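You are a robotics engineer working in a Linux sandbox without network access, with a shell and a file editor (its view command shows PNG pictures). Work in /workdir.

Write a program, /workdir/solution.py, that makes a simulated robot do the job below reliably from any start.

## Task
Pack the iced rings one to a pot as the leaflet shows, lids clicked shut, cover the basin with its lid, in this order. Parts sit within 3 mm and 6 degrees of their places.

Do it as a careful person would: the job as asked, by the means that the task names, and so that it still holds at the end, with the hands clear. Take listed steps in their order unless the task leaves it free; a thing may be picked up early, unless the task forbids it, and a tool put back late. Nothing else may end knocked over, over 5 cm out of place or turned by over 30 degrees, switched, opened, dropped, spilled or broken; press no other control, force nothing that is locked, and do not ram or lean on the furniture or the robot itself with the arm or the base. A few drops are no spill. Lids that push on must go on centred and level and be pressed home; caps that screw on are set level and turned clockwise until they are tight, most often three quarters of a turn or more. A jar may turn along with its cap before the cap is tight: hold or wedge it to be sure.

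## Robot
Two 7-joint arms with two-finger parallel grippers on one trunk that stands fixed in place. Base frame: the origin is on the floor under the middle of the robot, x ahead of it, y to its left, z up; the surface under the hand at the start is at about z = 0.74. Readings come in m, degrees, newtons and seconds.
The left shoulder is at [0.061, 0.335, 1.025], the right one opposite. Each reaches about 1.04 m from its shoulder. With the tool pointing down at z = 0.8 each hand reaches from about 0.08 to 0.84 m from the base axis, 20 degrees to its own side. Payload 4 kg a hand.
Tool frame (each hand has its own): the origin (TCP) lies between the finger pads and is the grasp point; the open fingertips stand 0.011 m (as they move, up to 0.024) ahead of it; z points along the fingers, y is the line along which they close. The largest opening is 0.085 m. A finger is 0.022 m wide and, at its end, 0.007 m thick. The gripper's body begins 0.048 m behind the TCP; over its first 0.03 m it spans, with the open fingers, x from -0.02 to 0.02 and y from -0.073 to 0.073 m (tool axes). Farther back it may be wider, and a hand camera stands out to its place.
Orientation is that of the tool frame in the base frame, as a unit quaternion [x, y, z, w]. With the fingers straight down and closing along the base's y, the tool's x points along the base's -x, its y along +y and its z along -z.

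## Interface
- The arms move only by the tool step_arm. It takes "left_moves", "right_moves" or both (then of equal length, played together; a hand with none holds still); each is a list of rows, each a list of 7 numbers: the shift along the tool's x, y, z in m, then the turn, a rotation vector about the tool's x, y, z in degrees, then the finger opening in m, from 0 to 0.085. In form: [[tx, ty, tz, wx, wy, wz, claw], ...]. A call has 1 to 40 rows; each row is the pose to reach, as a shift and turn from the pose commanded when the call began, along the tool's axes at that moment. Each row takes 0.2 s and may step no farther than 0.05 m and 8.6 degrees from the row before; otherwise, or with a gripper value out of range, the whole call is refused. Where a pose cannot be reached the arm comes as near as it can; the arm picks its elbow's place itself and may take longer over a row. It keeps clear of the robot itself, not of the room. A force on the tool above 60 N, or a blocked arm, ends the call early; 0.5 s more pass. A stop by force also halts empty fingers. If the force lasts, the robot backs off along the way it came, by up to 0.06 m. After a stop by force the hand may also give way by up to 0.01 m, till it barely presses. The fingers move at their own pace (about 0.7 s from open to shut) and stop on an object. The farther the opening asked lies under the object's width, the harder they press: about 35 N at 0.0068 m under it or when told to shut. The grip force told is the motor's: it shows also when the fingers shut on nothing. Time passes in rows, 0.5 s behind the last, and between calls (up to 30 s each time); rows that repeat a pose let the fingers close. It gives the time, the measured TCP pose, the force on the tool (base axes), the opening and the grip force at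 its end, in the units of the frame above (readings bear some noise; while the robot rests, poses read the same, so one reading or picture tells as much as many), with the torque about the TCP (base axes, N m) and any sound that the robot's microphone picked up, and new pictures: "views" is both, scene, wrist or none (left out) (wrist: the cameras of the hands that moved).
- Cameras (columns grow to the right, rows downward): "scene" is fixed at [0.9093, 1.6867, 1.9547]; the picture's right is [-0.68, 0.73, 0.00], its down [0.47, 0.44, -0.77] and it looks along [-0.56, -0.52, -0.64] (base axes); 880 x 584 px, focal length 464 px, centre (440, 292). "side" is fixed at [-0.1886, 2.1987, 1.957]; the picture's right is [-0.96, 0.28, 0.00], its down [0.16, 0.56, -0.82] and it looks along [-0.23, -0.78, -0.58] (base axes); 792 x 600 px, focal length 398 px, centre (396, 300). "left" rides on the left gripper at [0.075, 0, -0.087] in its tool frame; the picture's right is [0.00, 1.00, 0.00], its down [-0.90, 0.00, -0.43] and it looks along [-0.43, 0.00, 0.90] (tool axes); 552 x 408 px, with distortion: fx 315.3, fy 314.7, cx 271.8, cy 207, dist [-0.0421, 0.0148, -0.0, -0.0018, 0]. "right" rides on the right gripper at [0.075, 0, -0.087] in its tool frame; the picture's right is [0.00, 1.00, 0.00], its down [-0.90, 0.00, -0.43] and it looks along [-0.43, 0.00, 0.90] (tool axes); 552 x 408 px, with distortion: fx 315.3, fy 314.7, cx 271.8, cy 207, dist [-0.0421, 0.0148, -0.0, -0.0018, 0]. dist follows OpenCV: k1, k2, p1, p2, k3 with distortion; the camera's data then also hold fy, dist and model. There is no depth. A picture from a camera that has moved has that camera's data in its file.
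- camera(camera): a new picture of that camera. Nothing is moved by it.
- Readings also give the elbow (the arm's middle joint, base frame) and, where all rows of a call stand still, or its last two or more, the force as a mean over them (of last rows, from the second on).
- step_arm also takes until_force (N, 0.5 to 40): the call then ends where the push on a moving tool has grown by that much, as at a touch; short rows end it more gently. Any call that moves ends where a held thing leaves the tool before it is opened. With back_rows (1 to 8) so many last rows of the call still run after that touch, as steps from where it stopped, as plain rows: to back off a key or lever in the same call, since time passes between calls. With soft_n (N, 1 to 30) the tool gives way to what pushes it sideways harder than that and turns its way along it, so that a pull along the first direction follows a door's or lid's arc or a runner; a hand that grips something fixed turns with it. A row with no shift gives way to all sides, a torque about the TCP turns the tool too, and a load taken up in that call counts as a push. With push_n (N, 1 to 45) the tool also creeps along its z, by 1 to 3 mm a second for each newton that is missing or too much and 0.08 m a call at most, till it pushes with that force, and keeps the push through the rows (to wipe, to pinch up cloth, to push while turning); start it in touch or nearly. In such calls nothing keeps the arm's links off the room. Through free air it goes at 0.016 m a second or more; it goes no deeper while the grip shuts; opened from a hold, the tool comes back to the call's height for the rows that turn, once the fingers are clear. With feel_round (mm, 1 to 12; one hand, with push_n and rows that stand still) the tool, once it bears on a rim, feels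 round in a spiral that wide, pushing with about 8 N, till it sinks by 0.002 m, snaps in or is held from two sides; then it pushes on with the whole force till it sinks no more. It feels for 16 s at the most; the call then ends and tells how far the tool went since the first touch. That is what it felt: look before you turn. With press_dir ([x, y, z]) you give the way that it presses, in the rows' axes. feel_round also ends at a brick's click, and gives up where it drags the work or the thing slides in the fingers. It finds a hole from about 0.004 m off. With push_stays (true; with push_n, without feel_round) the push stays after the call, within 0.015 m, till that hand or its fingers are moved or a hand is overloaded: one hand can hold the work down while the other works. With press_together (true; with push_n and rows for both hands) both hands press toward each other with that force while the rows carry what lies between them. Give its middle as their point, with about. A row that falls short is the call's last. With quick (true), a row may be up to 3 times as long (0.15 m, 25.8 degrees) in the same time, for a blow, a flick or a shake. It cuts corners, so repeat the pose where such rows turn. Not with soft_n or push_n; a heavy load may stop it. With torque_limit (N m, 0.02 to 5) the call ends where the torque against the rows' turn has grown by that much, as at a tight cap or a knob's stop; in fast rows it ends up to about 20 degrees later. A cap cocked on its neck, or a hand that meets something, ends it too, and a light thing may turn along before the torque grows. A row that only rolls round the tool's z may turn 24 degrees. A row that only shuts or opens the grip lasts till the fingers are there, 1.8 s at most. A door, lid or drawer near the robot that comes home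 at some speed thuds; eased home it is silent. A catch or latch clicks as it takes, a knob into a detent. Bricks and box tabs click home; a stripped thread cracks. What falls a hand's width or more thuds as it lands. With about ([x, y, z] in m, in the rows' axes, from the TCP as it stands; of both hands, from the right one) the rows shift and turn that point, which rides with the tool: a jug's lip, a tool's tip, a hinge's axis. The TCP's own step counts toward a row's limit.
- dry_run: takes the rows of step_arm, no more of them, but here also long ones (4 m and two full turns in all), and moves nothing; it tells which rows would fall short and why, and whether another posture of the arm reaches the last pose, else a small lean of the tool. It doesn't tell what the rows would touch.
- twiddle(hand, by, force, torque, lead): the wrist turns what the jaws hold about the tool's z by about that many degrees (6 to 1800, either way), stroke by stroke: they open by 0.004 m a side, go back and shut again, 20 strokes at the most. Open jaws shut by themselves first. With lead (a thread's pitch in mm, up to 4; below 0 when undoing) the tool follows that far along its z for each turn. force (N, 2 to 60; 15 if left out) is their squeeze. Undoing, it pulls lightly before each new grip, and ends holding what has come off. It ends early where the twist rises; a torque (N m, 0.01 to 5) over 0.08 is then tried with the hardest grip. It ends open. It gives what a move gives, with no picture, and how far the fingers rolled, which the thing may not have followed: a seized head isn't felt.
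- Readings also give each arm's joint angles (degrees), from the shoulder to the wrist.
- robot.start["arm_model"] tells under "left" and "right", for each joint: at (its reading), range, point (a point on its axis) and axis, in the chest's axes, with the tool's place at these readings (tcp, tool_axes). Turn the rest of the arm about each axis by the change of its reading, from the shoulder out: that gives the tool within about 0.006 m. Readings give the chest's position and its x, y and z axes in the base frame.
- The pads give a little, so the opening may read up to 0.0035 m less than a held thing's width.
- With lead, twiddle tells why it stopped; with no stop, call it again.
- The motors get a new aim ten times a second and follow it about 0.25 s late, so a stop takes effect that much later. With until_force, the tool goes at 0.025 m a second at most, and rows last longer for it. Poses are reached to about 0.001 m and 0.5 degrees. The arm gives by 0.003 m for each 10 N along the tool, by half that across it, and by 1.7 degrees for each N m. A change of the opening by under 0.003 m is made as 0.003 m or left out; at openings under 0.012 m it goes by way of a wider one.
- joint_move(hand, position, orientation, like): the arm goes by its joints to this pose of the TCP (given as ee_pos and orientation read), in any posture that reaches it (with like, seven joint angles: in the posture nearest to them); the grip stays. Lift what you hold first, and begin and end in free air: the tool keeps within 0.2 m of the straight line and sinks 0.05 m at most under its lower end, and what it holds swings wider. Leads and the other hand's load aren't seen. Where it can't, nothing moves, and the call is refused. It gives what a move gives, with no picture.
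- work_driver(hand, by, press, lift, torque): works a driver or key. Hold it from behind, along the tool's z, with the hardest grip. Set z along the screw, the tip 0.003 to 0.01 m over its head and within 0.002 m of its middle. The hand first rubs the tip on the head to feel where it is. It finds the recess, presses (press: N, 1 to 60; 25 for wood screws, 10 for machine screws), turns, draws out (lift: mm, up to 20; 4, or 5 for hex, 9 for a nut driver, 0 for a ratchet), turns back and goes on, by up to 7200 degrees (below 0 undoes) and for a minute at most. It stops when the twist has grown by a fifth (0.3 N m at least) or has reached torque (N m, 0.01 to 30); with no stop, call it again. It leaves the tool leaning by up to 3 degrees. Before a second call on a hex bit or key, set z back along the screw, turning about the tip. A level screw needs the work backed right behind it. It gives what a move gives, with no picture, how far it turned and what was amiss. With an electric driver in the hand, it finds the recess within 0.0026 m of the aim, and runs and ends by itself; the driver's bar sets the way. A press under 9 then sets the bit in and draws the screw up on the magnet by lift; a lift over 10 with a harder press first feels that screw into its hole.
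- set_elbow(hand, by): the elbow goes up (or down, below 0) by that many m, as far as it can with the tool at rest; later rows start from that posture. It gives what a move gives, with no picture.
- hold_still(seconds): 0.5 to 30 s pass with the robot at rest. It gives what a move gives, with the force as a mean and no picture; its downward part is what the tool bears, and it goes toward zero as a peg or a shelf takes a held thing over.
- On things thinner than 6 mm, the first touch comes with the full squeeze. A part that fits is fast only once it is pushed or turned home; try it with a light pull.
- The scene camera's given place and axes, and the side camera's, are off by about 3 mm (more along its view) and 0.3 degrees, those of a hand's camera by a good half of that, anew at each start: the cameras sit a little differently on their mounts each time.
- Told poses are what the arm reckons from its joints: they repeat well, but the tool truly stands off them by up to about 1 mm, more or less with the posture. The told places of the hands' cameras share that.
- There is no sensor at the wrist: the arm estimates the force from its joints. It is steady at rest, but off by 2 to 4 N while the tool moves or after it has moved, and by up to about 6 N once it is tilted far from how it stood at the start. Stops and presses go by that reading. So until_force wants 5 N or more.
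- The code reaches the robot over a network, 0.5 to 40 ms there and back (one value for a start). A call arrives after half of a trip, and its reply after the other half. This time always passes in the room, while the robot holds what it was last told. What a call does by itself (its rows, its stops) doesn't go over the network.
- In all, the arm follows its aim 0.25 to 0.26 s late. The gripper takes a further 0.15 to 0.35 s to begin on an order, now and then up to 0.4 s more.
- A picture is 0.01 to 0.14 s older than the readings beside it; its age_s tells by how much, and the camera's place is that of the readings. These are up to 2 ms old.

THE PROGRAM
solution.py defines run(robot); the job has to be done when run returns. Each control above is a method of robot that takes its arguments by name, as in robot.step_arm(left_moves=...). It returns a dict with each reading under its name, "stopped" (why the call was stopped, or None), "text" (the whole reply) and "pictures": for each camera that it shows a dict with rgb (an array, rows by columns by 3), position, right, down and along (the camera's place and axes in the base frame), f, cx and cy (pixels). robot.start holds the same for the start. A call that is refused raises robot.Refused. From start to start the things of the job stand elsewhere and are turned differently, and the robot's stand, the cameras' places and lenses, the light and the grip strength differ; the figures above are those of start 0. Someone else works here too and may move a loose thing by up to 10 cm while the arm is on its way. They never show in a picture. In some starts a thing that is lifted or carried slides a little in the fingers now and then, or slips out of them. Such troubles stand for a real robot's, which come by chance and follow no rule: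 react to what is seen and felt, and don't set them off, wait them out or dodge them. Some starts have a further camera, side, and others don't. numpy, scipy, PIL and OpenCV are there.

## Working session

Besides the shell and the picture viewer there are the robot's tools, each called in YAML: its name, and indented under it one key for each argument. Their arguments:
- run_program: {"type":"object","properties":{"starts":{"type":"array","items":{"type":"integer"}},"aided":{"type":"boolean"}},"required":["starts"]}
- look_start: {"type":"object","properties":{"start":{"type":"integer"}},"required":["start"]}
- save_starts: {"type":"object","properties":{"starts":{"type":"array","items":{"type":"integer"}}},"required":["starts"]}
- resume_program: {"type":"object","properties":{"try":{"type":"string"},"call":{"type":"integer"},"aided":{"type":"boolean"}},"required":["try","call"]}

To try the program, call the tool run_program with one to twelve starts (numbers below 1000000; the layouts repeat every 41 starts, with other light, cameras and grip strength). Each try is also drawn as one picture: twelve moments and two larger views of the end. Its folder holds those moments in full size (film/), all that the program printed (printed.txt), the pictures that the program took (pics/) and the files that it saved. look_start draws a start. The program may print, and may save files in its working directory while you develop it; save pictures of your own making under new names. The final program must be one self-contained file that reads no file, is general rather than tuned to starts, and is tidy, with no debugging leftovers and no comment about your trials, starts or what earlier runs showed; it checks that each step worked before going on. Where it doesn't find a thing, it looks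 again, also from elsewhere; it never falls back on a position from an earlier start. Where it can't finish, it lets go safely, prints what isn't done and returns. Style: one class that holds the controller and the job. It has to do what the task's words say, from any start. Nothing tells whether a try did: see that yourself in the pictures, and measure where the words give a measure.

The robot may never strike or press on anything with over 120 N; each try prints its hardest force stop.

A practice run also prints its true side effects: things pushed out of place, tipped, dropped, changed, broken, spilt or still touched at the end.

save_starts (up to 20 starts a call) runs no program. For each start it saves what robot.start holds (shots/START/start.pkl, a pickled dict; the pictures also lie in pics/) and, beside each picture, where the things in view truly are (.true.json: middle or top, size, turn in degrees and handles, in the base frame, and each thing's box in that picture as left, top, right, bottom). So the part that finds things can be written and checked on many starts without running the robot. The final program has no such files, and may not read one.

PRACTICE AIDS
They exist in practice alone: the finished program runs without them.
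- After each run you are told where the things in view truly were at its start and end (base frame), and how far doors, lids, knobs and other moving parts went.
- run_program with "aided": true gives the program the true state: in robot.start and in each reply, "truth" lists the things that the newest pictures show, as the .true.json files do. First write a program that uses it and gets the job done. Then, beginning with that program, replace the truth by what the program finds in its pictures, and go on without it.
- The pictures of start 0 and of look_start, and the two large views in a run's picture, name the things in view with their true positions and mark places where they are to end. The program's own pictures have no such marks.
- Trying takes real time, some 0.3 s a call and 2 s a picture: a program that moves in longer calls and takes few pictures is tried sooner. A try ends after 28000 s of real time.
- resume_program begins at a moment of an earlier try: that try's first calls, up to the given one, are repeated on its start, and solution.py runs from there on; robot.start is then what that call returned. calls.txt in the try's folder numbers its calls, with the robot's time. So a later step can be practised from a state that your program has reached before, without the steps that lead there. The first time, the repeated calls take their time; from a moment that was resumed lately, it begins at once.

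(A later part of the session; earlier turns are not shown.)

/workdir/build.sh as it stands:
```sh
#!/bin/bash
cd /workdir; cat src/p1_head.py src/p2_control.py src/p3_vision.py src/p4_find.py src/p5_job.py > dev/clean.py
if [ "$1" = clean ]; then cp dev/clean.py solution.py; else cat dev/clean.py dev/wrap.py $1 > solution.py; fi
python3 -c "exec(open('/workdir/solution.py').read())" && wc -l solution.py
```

run_program:
  starts: [112,114,116,101,104,107]
  aided: true

```text
start 112: the program ran to its end; ended at 616 s after 181 calls; force stops 0; side effects: none; picture: runs/043_start112/film.png
truly, at the start (base frame, m): filling board middle [0.617, 0.075, 0.748], turned -89.0 degrees; biscuit pot middle [0.384, -0.153, 0.756], turned -91.0 degrees; iced ring middle [0.567, 0.44, 0.75], turned 1.0 degrees; biscuit pot middle [0.382, -0.239, 0.756], turned -91.0 degrees; iced ring middle [0.508, 0.336, 0.75], turned 51.0 degrees; biscuit pot middle [0.381, -0.325, 0.756], turned -91.0 degrees; iced ring middle [0.568, 0.388, 0.75], turned 101.0 degrees; biscuit pot middle [0.463, -0.154, 0.756], turned -91.0 degrees; iced ring middle [0.506, 0.491, 0.75], turned 151.0 degrees; biscuit pot middle [0.461, -0.24, 0.756], turned -91.0 degrees; iced ring middle [0.568, 0.336, 0.75], turned -159.0 degrees; biscuit pot middle [0.46, -0.326, 0.756], turned -91.0 degrees; iced ring middle [0.507, 0.439, 0.75], turned -109.0 degrees; flavour sign middle [0.682, -0.243, 0.774], turned -91.0 degrees; pot lid middle [0.542, -0.155, 0.752], turned -91.0 degrees; pot lid middle [0.54, -0.241, 0.752], turned -91.0 degrees
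truly, at the end (base frame, m): filling board middle [0.617, 0.075, 0.748], turned -89.0 degrees; biscuit pot middle [0.384, -0.153, 0.756], turned -91.0 degrees; iced ring middle [0.567, 0.44, 0.75], turned 1.0 degrees; biscuit pot middle [0.382, -0.239, 0.756], turned -91.0 degrees; iced ring middle [0.508, 0.336, 0.75], turned 51.0 degrees; biscuit pot middle [0.381, -0.325, 0.756], turned -91.0 degrees; iced ring middle [0.568, 0.388, 0.75], turned 101.0 degrees; biscuit pot middle [0.463, -0.154, 0.756], turned -91.0 degrees; iced ring middle [0.506, 0.491, 0.75], turned 151.0 degrees; biscuit pot middle [0.461, -0.24, 0.756], turned -91.0 degrees; iced ring middle [0.568, 0.336, 0.75], turned -159.0 degrees; biscuit pot middle [0.46, -0.326, 0.756], turned -91.0 degrees; iced ring middle [0.507, 0.439, 0.75], turned -109.0 degrees; flavour sign middle [0.695, 0.077, 0.777], turned -89.0 degrees; pot lid middle [0.542, -0.155, 0.752], turned -91.0 degrees; pot lid middle [0.54, -0.241, 0.752], turned -91.0 degrees
DROPPED 0 -0.005 {'name': 'flavour sign', 'centre': [0.68, -0.242, 0.781], 'size': [0.07, 0.003, 0.06], 'yaw': -91.0, 'tilt': 13, 'foot_top_z': [0.744, 0.818]}
SET {'name': 'flavour sign', 'centre': [0.695, 0.077, 0.777], 'size': [0.07, 0.003, 0.06], 'yaw': -88.0, 'tilt': 0, 'foot_top_z': [0.747, 0.807]} [0.6965 0.078  0.807 ]
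DROPPED 1 -0.038 {'name': 'flavour sign', 'centre': [0.695, 0.04, 0.787], 'size': [0.07, 0.003, 0.06], 'yaw': -88.0, 'tilt': 0, 'foot_top_z': [0.757, 0.817]}
SET {'name': 'flavour sign', 'centre': [0.695, 0.077, 0.777], 'size': [0.07, 0.003, 0.06], 'yaw': -88.0, 'tilt': 0, 'foot_top_z': [0.747, 0.807]} [0.6961 0.0773 0.807 ]
DROPPED 2 0.024 {'name': 'flavour sign', 'centre': [0.683, -0.228, 0.783], 'size': [0.07, 0.003, 0.06], 'yaw': -91.0, 'tilt': 17, 'foot_top_z': [0.744, 0.822]}
SET {'name': 'flavour sign', 'centre': [0.695, 0.077, 0.777], 'size': [0.07, 0.003, 0.06], 'yaw': -89.0, 'tilt': 0, 'foot_top_z': [0.747, 0.807]} [0.6963 0.0781 0.807 ]
DROPPED 3 -0.038 {'name': 'flavour sign', 'centre': [0.696, 0.05, 0.786], 'size': [0.07, 0.003, 0.06], 'yaw': -88.0, 'tilt': 17, 'foot_top_z': [0.747, 0.824]}
SET {'name': 'flavour sign', 'centre': [0.695, 0.077, 0.777], 'size': [0.07, 0.003, 0.06], 'yaw': -89.0, 'tilt': 0, 'foot_top_z': [0.747, 0.807]} [0.6962 0.0774 0.807 ]

start 114: the program ran to its end; ended at 253 s after 72 calls; force stops 0; side effects: none; picture: runs/043_start114/film.png
truly, at the start (base frame, m): filling board middle [0.665, 0.041, 0.748], turned -91.0 degrees; biscuit pot middle [0.397, -0.216, 0.756], turned 130.0 degrees; iced ring middle [0.652, 0.392, 0.75], turned -87.0 degrees; biscuit pot middle [0.412, -0.316, 0.756], turned 128.0 degrees; iced ring middle [0.544, 0.446, 0.75], turned -37.0 degrees; biscuit pot middle [0.441, -0.389, 0.756], turned -82.0 degrees; iced ring middle [0.6, 0.389, 0.75], turned 13.0 degrees; biscuit pot middle [0.496, -0.208, 0.756], turned -82.0 degrees; iced ring middle [0.7, 0.455, 0.75], turned 63.0 degrees; biscuit pot middle [0.508, -0.293, 0.756], turned -82.0 degrees; iced ring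 middle [0.548, 0.386, 0.75], turned 113.0 degrees; biscuit pot middle [0.519, -0.378, 0.756], turned -82.0 degrees; iced ring middle [0.648, 0.452, 0.75], turned 163.0 degrees; flavour sign middle [0.727, -0.263, 0.774], turned -82.0 degrees; pot lid middle [0.574, -0.197, 0.752], turned -82.0 degrees; pot lid middle [0.586, -0.282, 0.752], turned -82.0 degrees
truly, at the end (base frame, m): filling board middle [0.665, 0.041, 0.748], turned -91.0 degrees; biscuit pot middle [0.397, -0.216, 0.756], turned 130.0 degrees; iced ring middle [0.652, 0.392, 0.75], turned -87.0 degrees; biscuit pot middle [0.412, -0.316, 0.756], turned 128.0 degrees; iced ring middle [0.544, 0.446, 0.75], turned -37.0 degrees; biscuit pot middle [0.441, -0.389, 0.756], turned -82.0 degrees; iced ring middle [0.6, 0.389, 0.75], turned 13.0 degrees; biscuit pot middle [0.496, -0.208, 0.756], turned -82.0 degrees; iced ring middle [0.7, 0.455, 0.75], turned 63.0 degrees; biscuit pot middle [0.508, -0.293, 0.756], turned -82.0 degrees; iced ring middle [0.548, 0.386, 0.75], turned 113.0 degrees; biscuit pot middle [0.519, -0.378, 0.756], turned -82.0 degrees; iced ring middle [0.648, 0.452, 0.75], turned 163.0 degrees; flavour sign middle [0.773, 0.078, 0.752], turned -91.0 degrees; pot lid middle [0.574, -0.197, 0.752], turned -82.0 degrees; pot lid middle [0.586, -0.282, 0.752], turned -82.0 degrees
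DROPPED 0 -0.046 {'name': 'flavour sign', 'centre': [0.735, -0.319, 0.785], 'size': [0.07, 0.003, 0.06], 'yaw': -83.0, 'tilt': 21, 'foot_top_z': [0.744, 0.825]}
SET {'name': 'flavour sign', 'centre': [0.743, 0.04, 0.777], 'size': [0.07, 0.003, 0.06], 'yaw': -91.0, 'tilt': 0, 'foot_top_z': [0.747, 0.807]} [0.7433 0.0403 0.807 ]
DROPPED 1 0.038 {'name': 'flavour sign', 'centre': [0.773, 0.078, 0.752], 'size': [0.07, 0.003, 0.06], 'yaw': -91.0, 'tilt': 111, 'foot_top_z': [0.74, 0.765]}

start 116: the program ran to its end; ended at 835 s after 228 calls; force stops 0; side effects: none; picture: runs/043_start116/film.png
truly, at the start (base frame, m): filling board middle [0.729, 0.087, 0.748], turned -90.0 degrees; biscuit pot middle [0.479, -0.136, 0.756], turned -94.0 degrees; iced ring middle [0.619, 0.421, 0.75], turned 172.0 degrees; biscuit pot middle [0.474, -0.222, 0.756], turned -94.0 degrees; iced ring middle [0.693, 0.516, 0.75], turned -138.0 degrees; biscuit pot middle [0.468, -0.308, 0.756], turned -94.0 degrees; iced ring middle [0.626, 0.473, 0.75], turned -88.0 degrees; biscuit pot middle [0.558, -0.141, 0.756], turned -94.0 degrees; iced ring middle [0.67, 0.361, 0.75], turned -38.0 degrees; biscuit pot middle [0.553, -0.227, 0.756], turned -94.0 degrees; iced ring middle [0.634, 0.524, 0.75], turned 12.0 degrees; biscuit pot middle [0.547, -0.313, 0.756], turned -94.0 degrees; iced ring middle [0.678, 0.413, 0.75], turned 62.0 degrees; flavour sign middle [0.773, -0.242, 0.774], turned -94.0 degrees; pot lid middle [0.637, -0.147, 0.752], turned -94.0 degrees; pot lid middle [0.631, -0.232, 0.752], turned -94.0 degrees
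truly, at the end (base frame, m): filling board middle [0.728, 0.087, 0.748], turned -90.0 degrees; biscuit pot middle [0.479, -0.136, 0.756], turned -94.0 degrees; iced ring middle [0.619, 0.421, 0.75], turned 172.0 degrees; biscuit pot middle [0.474, -0.222, 0.756], turned -94.0 degrees; iced ring middle [0.693, 0.516, 0.75], turned -138.0 degrees; biscuit pot middle [0.468, -0.308, 0.756], turned -94.0 degrees; iced ring middle [0.626, 0.473, 0.75], turned -88.0 degrees; biscuit pot middle [0.558, -0.141, 0.756], turned -94.0 degrees; iced ring middle [0.67, 0.361, 0.75], turned -38.0 degrees; biscuit pot middle [0.553, -0.227, 0.756], turned -94.0 degrees; iced ring middle [0.634, 0.524, 0.75], turned 12.0 degrees; biscuit pot middle [0.547, -0.313, 0.756], turned -94.0 degrees; iced ring middle [0.678, 0.413, 0.75], turned 62.0 degrees; flavour sign middle [0.807, 0.087, 0.777], turned -89.0 degrees; pot lid middle [0.637, -0.147, 0.752], turned -94.0 degrees; pot lid middle [0.631, -0.232, 0.752], turned -94.0 degrees
DROPPED 0 0.037 {'name': 'flavour sign', 'centre': [0.776, -0.204, 0.788], 'size': [0.07, 0.003, 0.06], 'yaw': -94.0, 'tilt': 0, 'foot_top_z': [0.758, 0.818]}
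SET {'name': 'flavour sign', 'centre': [0.807, 0.087, 0.777], 'size': [0.07, 0.003, 0.06], 'yaw': -89.0, 'tilt': 0, 'foot_top_z': [0.747, 0.807]} [0.8063 0.0873 0.807 ]
DROPPED 1 -0.02 {'name': 'flavour sign', 'centre': [0.807, 0.073, 0.783], 'size': [0.07, 0.003, 0.06], 'yaw': -89.0, 'tilt': 11, 'foot_top_z': [0.747, 0.819]}
SET {'name': 'flavour sign', 'centre': [0.806, 0.088, 0.777], 'size': [0.07, 0.003, 0.06], 'yaw': -89.0, 'tilt': 0, 'foot_top_z': [0.747, 0.807]} [0.8064 0.0871 0.807 ]
DROPPED 2 0.026 {'name': 'flavour sign', 'centre': [0.775, -0.225, 0.783], 'size': [0.07, 0.003, 0.06], 'yaw': -94.0, 'tilt': 18, 'foot_top_z': [0.744, 0.823]}
SET {'name': 'flavour sign', 'centre': [0.806, 0.088, 0.777], 'size': [0.07, 0.003, 0.06], 'yaw': -89.0, 'tilt': 0, 'foot_top_z': [0.747, 0.807]} [0.806  0.0873 0.807 ]
DROPPED 3 0.044 {'name': 'flavour sign', 'centre': [0.806, 0.132, 0.787], 'size': [0.07, 0.003, 0.06], 'yaw': -89.0, 'tilt': 0, 'foot_top_z': [0.757, 0.817]}
SET {'name': 'flavour sign', 'centre': [0.807, 0.087, 0.777], 'size': [0.07, 0.003, 0.06], 'yaw': -89.0, 'tilt': 0, 'foot_top_z': [0.747, 0.807]} [0.8059 0.0874 0.807 ]

start 101: the program ran to its end; ended at 426 s after 123 calls; force stops 0; side effects: none; picture: runs/043_start101/film.png
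truly, at the start (base frame, m): filling board middle [0.726, -0.058, 0.748], turned -90.0 degrees; biscuit pot middle [0.481, -0.286, 0.756], turned -92.0 degrees; iced ring middle [0.715, 0.297, 0.75], turned -87.0 degrees; biscuit pot middle [0.479, -0.372, 0.756], turned -92.0 degrees; iced ring middle [0.608, 0.351, 0.75], turned -37.0 degrees; biscuit pot middle [0.461, -0.472, 0.756], turned -42.0 degrees; iced ring middle [0.663, 0.294, 0.75], turned 13.0 degrees; biscuit pot middle [0.56, -0.288, 0.756], turned -92.0 degrees; iced ring middle [0.764, 0.359, 0.75], turned 63.0 degrees; biscuit pot middle [0.558, -0.374, 0.756], turned -92.0 degrees; iced ring middle [0.611, 0.291, 0.75], turned 113.0 degrees; biscuit pot middle [0.555, -0.46, 0.756], turned -92.0 degrees; iced ring middle [0.712, 0.357, 0.75], turned 163.0 degrees; flavour sign middle [0.779, -0.381, 0.774], turned -92.0 degrees; pot lid middle [0.639, -0.29, 0.752], turned -92.0 degrees; pot lid middle [0.637, -0.376, 0.752], turned -92.0 degrees
truly, at the end (base frame, m): filling board middle [0.726, -0.057, 0.748], turned -90.0 degrees; biscuit pot middle [0.481, -0.286, 0.756], turned -92.0 degrees; iced ring middle [0.715, 0.297, 0.75], turned -87.0 degrees; biscuit pot middle [0.479, -0.372, 0.756], turned -92.0 degrees; iced ring middle [0.608, 0.351, 0.75], turned -37.0 degrees; biscuit pot middle [0.461, -0.472, 0.756], turned -42.0 degrees; iced ring middle [0.663, 0.294, 0.75], turned 13.0 degrees; biscuit pot middle [0.56, -0.288, 0.756], turned -92.0 degrees; iced ring middle [0.764, 0.359, 0.75], turned 63.0 degrees; biscuit pot middle [0.558, -0.374, 0.756], turned -92.0 degrees; iced ring middle [0.611, 0.291, 0.75], turned 113.0 degrees; biscuit pot middle [0.555, -0.46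, 0.756], turned -92.0 degrees; iced ring middle [0.712, 0.357, 0.75], turned 163.0 degrees; flavour sign middle [0.75, -0.413, 0.761], turned -91.0 degrees; pot lid middle [0.639, -0.29, 0.752], turned -92.0 degrees; pot lid middle [0.637, -0.376, 0.752], turned -92.0 degrees
DROPPED 0 -0.039 {'name': 'flavour sign', 'centre': [0.778, -0.418, 0.788], 'size': [0.07, 0.003, 0.06], 'yaw': -92.0, 'tilt': 0, 'foot_top_z': [0.758, 0.818]}
SET {'name': 'flavour sign', 'centre': [0.804, -0.058, 0.777], 'size': [0.07, 0.003, 0.06], 'yaw': -90.0, 'tilt': 0, 'foot_top_z': [0.747, 0.807]} [ 0.8036 -0.0558  0.807 ]
DROPPED 1 -0.025 {'name': 'flavour sign', 'centre': [0.804, -0.074, 0.784], 'size': [0.07, 0.003, 0.06], 'yaw': -90.0, 'tilt': 12, 'foot_top_z': [0.747, 0.82]}
SET {'name': 'flavour sign', 'centre': [0.803, -0.058, 0.777], 'size': [0.07, 0.003, 0.06], 'yaw': -90.0, 'tilt': 0, 'foot_top_z': [0.747, 0.807]} [ 0.8039 -0.0558  0.807 ]
DROPPED 2 -0.034 {'name': 'flavour sign', 'centre': [0.75, -0.413, 0.761], 'size': [0.07, 0.003, 0.06], 'yaw': -91.0, 'tilt': 87, 'foot_top_z': [0.758, 0.764]}

start 104: the program ran to its end; ended at 118 s after 34 calls; force stops 0; side effects: none; picture: runs/043_start104/film.png
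truly, at the start (base frame, m): filling board middle [0.715, 0.135, 0.748], turned -90.0 degrees; biscuit pot middle [0.469, -0.103, 0.756], turned -89.0 degrees; iced ring middle [0.656, 0.539, 0.75], turned 83.0 degrees; biscuit pot middle [0.471, -0.189, 0.756], turned -89.0 degrees; iced ring middle [0.752, 0.467, 0.75], turned 133.0 degrees; biscuit pot middle [0.473, -0.275, 0.756], turned -89.0 degrees; iced ring middle [0.707, 0.533, 0.75], turned -177.0 degrees; biscuit pot middle [0.548, -0.102, 0.756], turned -89.0 degrees; iced ring middle [0.597, 0.486, 0.75], turned -127.0 degrees; biscuit pot middle [0.55, -0.188, 0.756], turned -89.0 degrees; iced ring middle [0.759, 0.527, 0.75], turned -77.0 degrees; biscuit pot middle [0.551, -0.274, 0.756], turned -89.0 degrees; iced ring middle [0.648, 0.48, 0.75], turned -27.0 degrees; flavour sign middle [0.77, -0.182, 0.774], turned -89.0 degrees; pot lid middle [0.626, -0.1, 0.752], turned -89.0 degrees; pot lid middle [0.628, -0.186, 0.752], turned -89.0 degrees
truly, at the end (base frame, m): filling board middle [0.715, 0.135, 0.748], turned -90.0 degrees; biscuit pot middle [0.469, -0.103, 0.756], turned -89.0 degrees; iced ring middle [0.656, 0.539, 0.75], turned 83.0 degrees; biscuit pot middle [0.471, -0.189, 0.756], turned -89.0 degrees; iced ring middle [0.752, 0.467, 0.75], turned 133.0 degrees; biscuit pot middle [0.473, -0.275, 0.756], turned -89.0 degrees; iced ring middle [0.707, 0.533, 0.75], turned -177.0 degrees; biscuit pot middle [0.548, -0.102, 0.756], turned -89.0 degrees; iced ring middle [0.597, 0.486, 0.75], turned -127.0 degrees; biscuit pot middle [0.55, -0.188, 0.756], turned -89.0 degrees; iced ring middle [0.759, 0.527, 0.75], turned -77.0 degrees; biscuit pot middle [0.552, -0.274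, 0.756], turned -89.0 degrees; iced ring middle [0.648, 0.48, 0.75], turned -27.0 degrees; flavour sign middle [0.739, -0.207, 0.761], turned -92.0 degrees; pot lid middle [0.626, -0.1, 0.752], turned -89.0 degrees; pot lid middle [0.628, -0.186, 0.752], turned -89.0 degrees
DROPPED 0 -0.026 {'name': 'flavour sign', 'centre': [0.739, -0.207, 0.761], 'size': [0.07, 0.003, 0.06], 'yaw': -92.0, 'tilt': 88, 'foot_top_z': [0.758, 0.764]}

start 107: the program ran to its end; ended at 648 s after 183 calls; force stops 0; side effects: none; picture: runs/043_start107/film.png
truly, at the start (base frame, m): filling board middle [0.715, 0.035, 0.748], turned -90.0 degrees; biscuit pot middle [0.464, -0.212, 0.756], turned -89.0 degrees; iced ring middle [0.659, 0.33, 0.75], turned -175.0 degrees; biscuit pot middle [0.466, -0.297, 0.756], turned -89.0 degrees; iced ring middle [0.711, 0.438, 0.75], turned -125.0 degrees; biscuit pot middle [0.453, -0.394, 0.756], turned 125.0 degrees; iced ring middle [0.655, 0.382, 0.75], turned -75.0 degrees; biscuit pot middle [0.543, -0.21, 0.756], turned -89.0 degrees; iced ring middle [0.723, 0.283, 0.75], turned -25.0 degrees; biscuit pot middle [0.545, -0.296, 0.756], turned -89.0 degrees; iced ring middle [0.651, 0.433, 0.75], turned 25.0 degrees; biscuit pot middle [0.547, -0.382, 0.756], turned -89.0 degrees; iced ring middle [0.719, 0.334, 0.75], turned 75.0 degrees; flavour sign middle [0.766, -0.291, 0.774], turned -89.0 degrees; pot lid middle [0.622, -0.208, 0.752], turned -89.0 degrees; pot lid middle [0.624, -0.294, 0.752], turned -89.0 degrees
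truly, at the end (base frame, m): filling board middle [0.715, 0.035, 0.748], turned -90.0 degrees; biscuit pot middle [0.464, -0.212, 0.756], turned -89.0 degrees; iced ring middle [0.659, 0.33, 0.75], turned -175.0 degrees; biscuit pot middle [0.466, -0.297, 0.756], turned -89.0 degrees; iced ring middle [0.711, 0.438, 0.75], turned -125.0 degrees; biscuit pot middle [0.453, -0.394, 0.756], turned 125.0 degrees; iced ring middle [0.655, 0.382, 0.75], turned -75.0 degrees; biscuit pot middle [0.543, -0.21, 0.756], turned -89.0 degrees; iced ring middle [0.723, 0.283, 0.75], turned -25.0 degrees; biscuit pot middle [0.545, -0.296, 0.756], turned -89.0 degrees; iced ring middle [0.651, 0.433, 0.75], turned 25.0 degrees; biscuit pot middle [0.547, -0.382, 0.756], turned -89.0 degrees; iced ring middle [0.719, 0.334, 0.75], turned 75.0 degrees; flavour sign middle [0.793, 0.035, 0.777], turned -91.0 degrees; pot lid middle [0.622, -0.208, 0.752], turned -89.0 degrees; pot lid middle [0.624, -0.294, 0.752], turned -89.0 degrees
DROPPED 0 0.036 {'name': 'flavour sign', 'centre': [0.766, -0.267, 0.786], 'size': [0.07, 0.003, 0.06], 'yaw': -89.0, 'tilt': 24, 'foot_top_z': [0.744, 0.827]}
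SET {'name': 'flavour sign', 'centre': [0.793, 0.034, 0.777], 'size': [0.07, 0.003, 0.06], 'yaw': -90.0, 'tilt': 0, 'foot_top_z': [0.747, 0.807]} [0.793 0.036 0.807]
DROPPED 1 0.012 {'name': 'flavour sign', 'centre': [0.793, 0.042, 0.783], 'size': [0.07, 0.003, 0.06], 'yaw': -90.0, 'tilt': 10, 'foot_top_z': [0.747, 0.818]}
SET {'name': 'flavour sign', 'centre': [0.793, 0.035, 0.777], 'size': [0.07, 0.003, 0.06], 'yaw': -90.0, 'tilt': 0, 'foot_top_z': [0.747, 0.807]} [0.7925 0.0355 0.807 ]
DROPPED 2 -0.04 {'name': 'flavour sign', 'centre': [0.767, -0.331, 0.788], 'size': [0.07, 0.003, 0.06], 'yaw': -89.0, 'tilt': 0, 'foot_top_z': [0.758, 0.818]}
SET {'name': 'flavour sign', 'centre': [0.793, 0.035, 0.777], 'size': [0.07, 0.003, 0.06], 'yaw': -90.0, 'tilt': 0, 'foot_top_z': [0.747, 0.807]} [0.7929 0.036  0.807 ]
DROPPED 3 0.019 {'name': 'flavour sign', 'centre': [0.793, 0.048, 0.783], 'size': [0.07, 0.003, 0.06], 'yaw': -90.0, 'tilt': 11, 'foot_top_z': [0.747, 0.819]}
SET {'name': 'flavour sign', 'centre': [0.793, 0.035, 0.777], 'size': [0.07, 0.003, 0.06], 'yaw': -91.0, 'tilt': 0, 'foot_top_z': [0.747, 0.807]} [0.7929 0.0358 0.807 ]
```

```bash
cd /workdir; grep -hE "SCAN|!!!!" runs/043_*/log.txt | cut -c1-130 | head -70; ./build.sh; df -h /workdir | tail -1; ls runs | sed 's/.*start//' | sort -n | uniq | tr '\n' ' '
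```

```text
   SCAN 17 sign -0.16 [ 0.766 -0.479  0.75 ] tilt 6 off 63 err [-12. -61. -38.] true tilt 0 t 27
   SCAN 17 sign-edge 1.61 [ 0.775 -0.418  0.788] tilt 7 off 4 err [-3.  0. -0.] true tilt 0 t 7
   SCAN 27 sign -0.27 [ 0.768 -0.077  0.747] tilt 29 off 36 err [-36.  -3. -37.] true tilt 12 t 15
   SCAN 27 sign-edge 1.71 [ 0.801 -0.074  0.783] tilt 13 off 7 err [-3.  0. -1.] true tilt 12 t 9
   SCAN 13 sign -0.36 [ 0.759 -0.198  0.754] tilt 32 off 57 err [ -7.  69. -32.] true tilt 24 t 12
   SCAN 13 sign-edge 1.36 [ 0.762 -0.264  0.786] tilt 25 off 11 err [-4.  3.  0.] true tilt 24 t 6
   SCAN 16 sign -0.55 [ 0.754 -0.193  0.75 ] tilt 11 off 84 err [-12.  74. -36.] true tilt 24 t 26
   SCAN 16 sign-edge 1.41 [ 0.762 -0.266  0.787] tilt 25 off 12 err [-4.  1.  1.] true tilt 24 t 7
   SCAN 26 sign -0.46 [0.833 0.042 0.782] tilt 9 off 41 err [40.  0. -1.] true tilt 10 t 18
   SCAN 26 sign-edge 1.65 [0.79  0.041 0.782] tilt 11 off 8 err [-3. -1. -1.] true tilt 10 t 6
   SCAN 36 sign -0.42 [ 0.756 -0.358  0.752] tilt 5 off 30 err [-11. -27. -36.] true tilt 0 t 11
   SCAN 36 sign-edge 1.52 [ 0.769 -0.329  0.787] tilt 4 off 2 err [ 2.  2. -1.] true tilt 0 t 5
   SCAN 46 sign -0.39 [0.835 0.046 0.78 ] tilt 20 off 43 err [42. -2. -3.] true tilt 11 t 15
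   SCAN 46 sign-edge 1.66 [0.786 0.05  0.782] tilt 17 off 8 err [-7.  2. -1.] true tilt 11 t 7
   SCAN 13 sign -0.48 [ 0.676 -0.206  0.742] tilt 26 off 41 err [ -4.  36. -39.] true tilt 13 t 12
   SCAN 13 sign-edge 1.68 [ 0.684 -0.243  0.781] tilt 16 off 5 err [ 4. -1. -0.] true tilt 13 t 6
   SCAN 25 sign -0.55 [0.662 0.053 0.741] tilt 27 off 38 err [-33.  13. -46.] true tilt 0 t 13
   SCAN 25 sign-edge 1.79 [0.697 0.04  0.787] tilt 1 off 1 err [ 2.  0. -0.] true tilt 0 t 6
   SCAN 35 sign -0.46 [ 0.677 -0.151  0.753] tilt 25 off 68 err [ -6.  77. -30.] true tilt 17 t 13
   SCAN 35 sign-edge 1.53 [ 0.683 -0.228  0.782] tilt 17 off 10 err [ 0.  0. -1.] true tilt 17 t 7
   SCAN 45 sign -0.49 [0.663 0.054 0.744] tilt 37 off 37 err [-33.   4. -42.] true tilt 17 t 14
   SCAN 45 sign-edge 1.73 [0.696 0.051 0.785] tilt 17 off 11 err [ 0.  1. -1.] true tilt 17 t 6
   SCAN 13 sign -0.48 [ 0.729 -0.363  0.748] tilt 3 off 55 err [ -6. -44. -37.] true tilt 21 t 21
   SCAN 13 sign-edge 1.27 [ 0.73  -0.317  0.786] tilt 23 off 10 err [-5.  2.  1.] true tilt 21 t 12
   SCAN 13 sign -0.21 [ 0.771 -0.149  0.755] tilt 22 off 56 err [ -5.  55. -33.] true tilt 0 t 16
   SCAN 13 sign-edge 1.54 [ 0.777 -0.203  0.788] tilt 2 off 1 err [ 1.  1. -0.] true tilt 0 t 16
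   SCAN 25 sign -0.39 [0.77  0.069 0.759] tilt 32 off 36 err [-37.  -4. -24.] true tilt 11 t 14
   SCAN 25 sign-edge 1.72 [0.802 0.073 0.784] tilt 14 off 7 err [-5. -0.  1.] true tilt 11 t 10
   SCAN 35 sign -0.25 [ 0.771 -0.149  0.755] tilt 21 off 66 err [ -4.  76. -28.] true tilt 18 t 12
   SCAN 35 sign-edge 1.54 [ 0.772 -0.224  0.783] tilt 18 off 9 err [-3.  1.  0.] true tilt 18 t 5
   SCAN 52 sign -0.49 [0.77  0.109 0.771] tilt 46 off 42 err [-36. -23. -16.] true tilt 0 t 11
   SCAN 52 sign-edge 0.69 [0.801 0.13  0.787] tilt 7 off 4 err [-5. -2.  0.] true tilt 0 t 6
   SCAN 55 sign -0.78 [0.846 0.107 0.763] tilt 9 off 56 err [ 40. -25. -24.] true tilt 0 t 11
   SCAN 55 sign-edge -0.26 [0.804 0.13  0.786] tilt 3 off 92 err [-2. -2. -1.] true tilt 0 t 5
   SCAN 58 sign -0.61 [0.829 0.141 0.754] tilt 28 off 71 err [ 23.   9. -33.] true tilt 0 t 17
   SCAN 58 sign-edge 0.24 [0.802 0.133 0.785] tilt 9 off 91 err [-4.  1. -2.] true tilt 0 t 6
   SCAN 61 sign -0.52 [0.781 0.18  0.74 ] tilt 31 off 36 err [-25.  48. -47.] true tilt 0 t 10
   SCAN 61 sign-edge 0.37 [0.803 0.151 0.786] tilt 5 off 72 err [-3. 19. -1.] true tilt 0 t 6
   SCAN 64 sign -0.43 [0.687 0.146 0.75 ] tilt 12 off 32 err [-119.   14.  -37.] true tilt 0 t 10
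   SCAN 64 sign-edge 0.79 [0.803 0.132 0.787] tilt 5 off 87 err [-3.  0.  0.] true tilt 0 t 5
   SCAN 67 sign -0.42 [0.775 0.141 0.76 ] tilt 48 off 32 err [-31.   9. -27.] true tilt 0 t 12
   SCAN 67 sign-edge 1.10 [0.8   0.131 0.787] tilt 10 off 5 err [-6. -1.  0.] true tilt 0 t 5
1518 solution.py
/dev/vda        252G   14G   68G  17% /
0 1 2 3 4 5 6 7 8 9 10 11 12 13 14 15 16 17 18 19 20 21 22 23 24 25 26 27 28 29 30 31 32 33 34 35 36 37 38 39 42 43 44 45 46 47 54 55 56 57 58 59 60 61 101 102 103 104 105 106 107 108 109 110 111 112 113 114 115 116 117 118 119 120 121 123 
```

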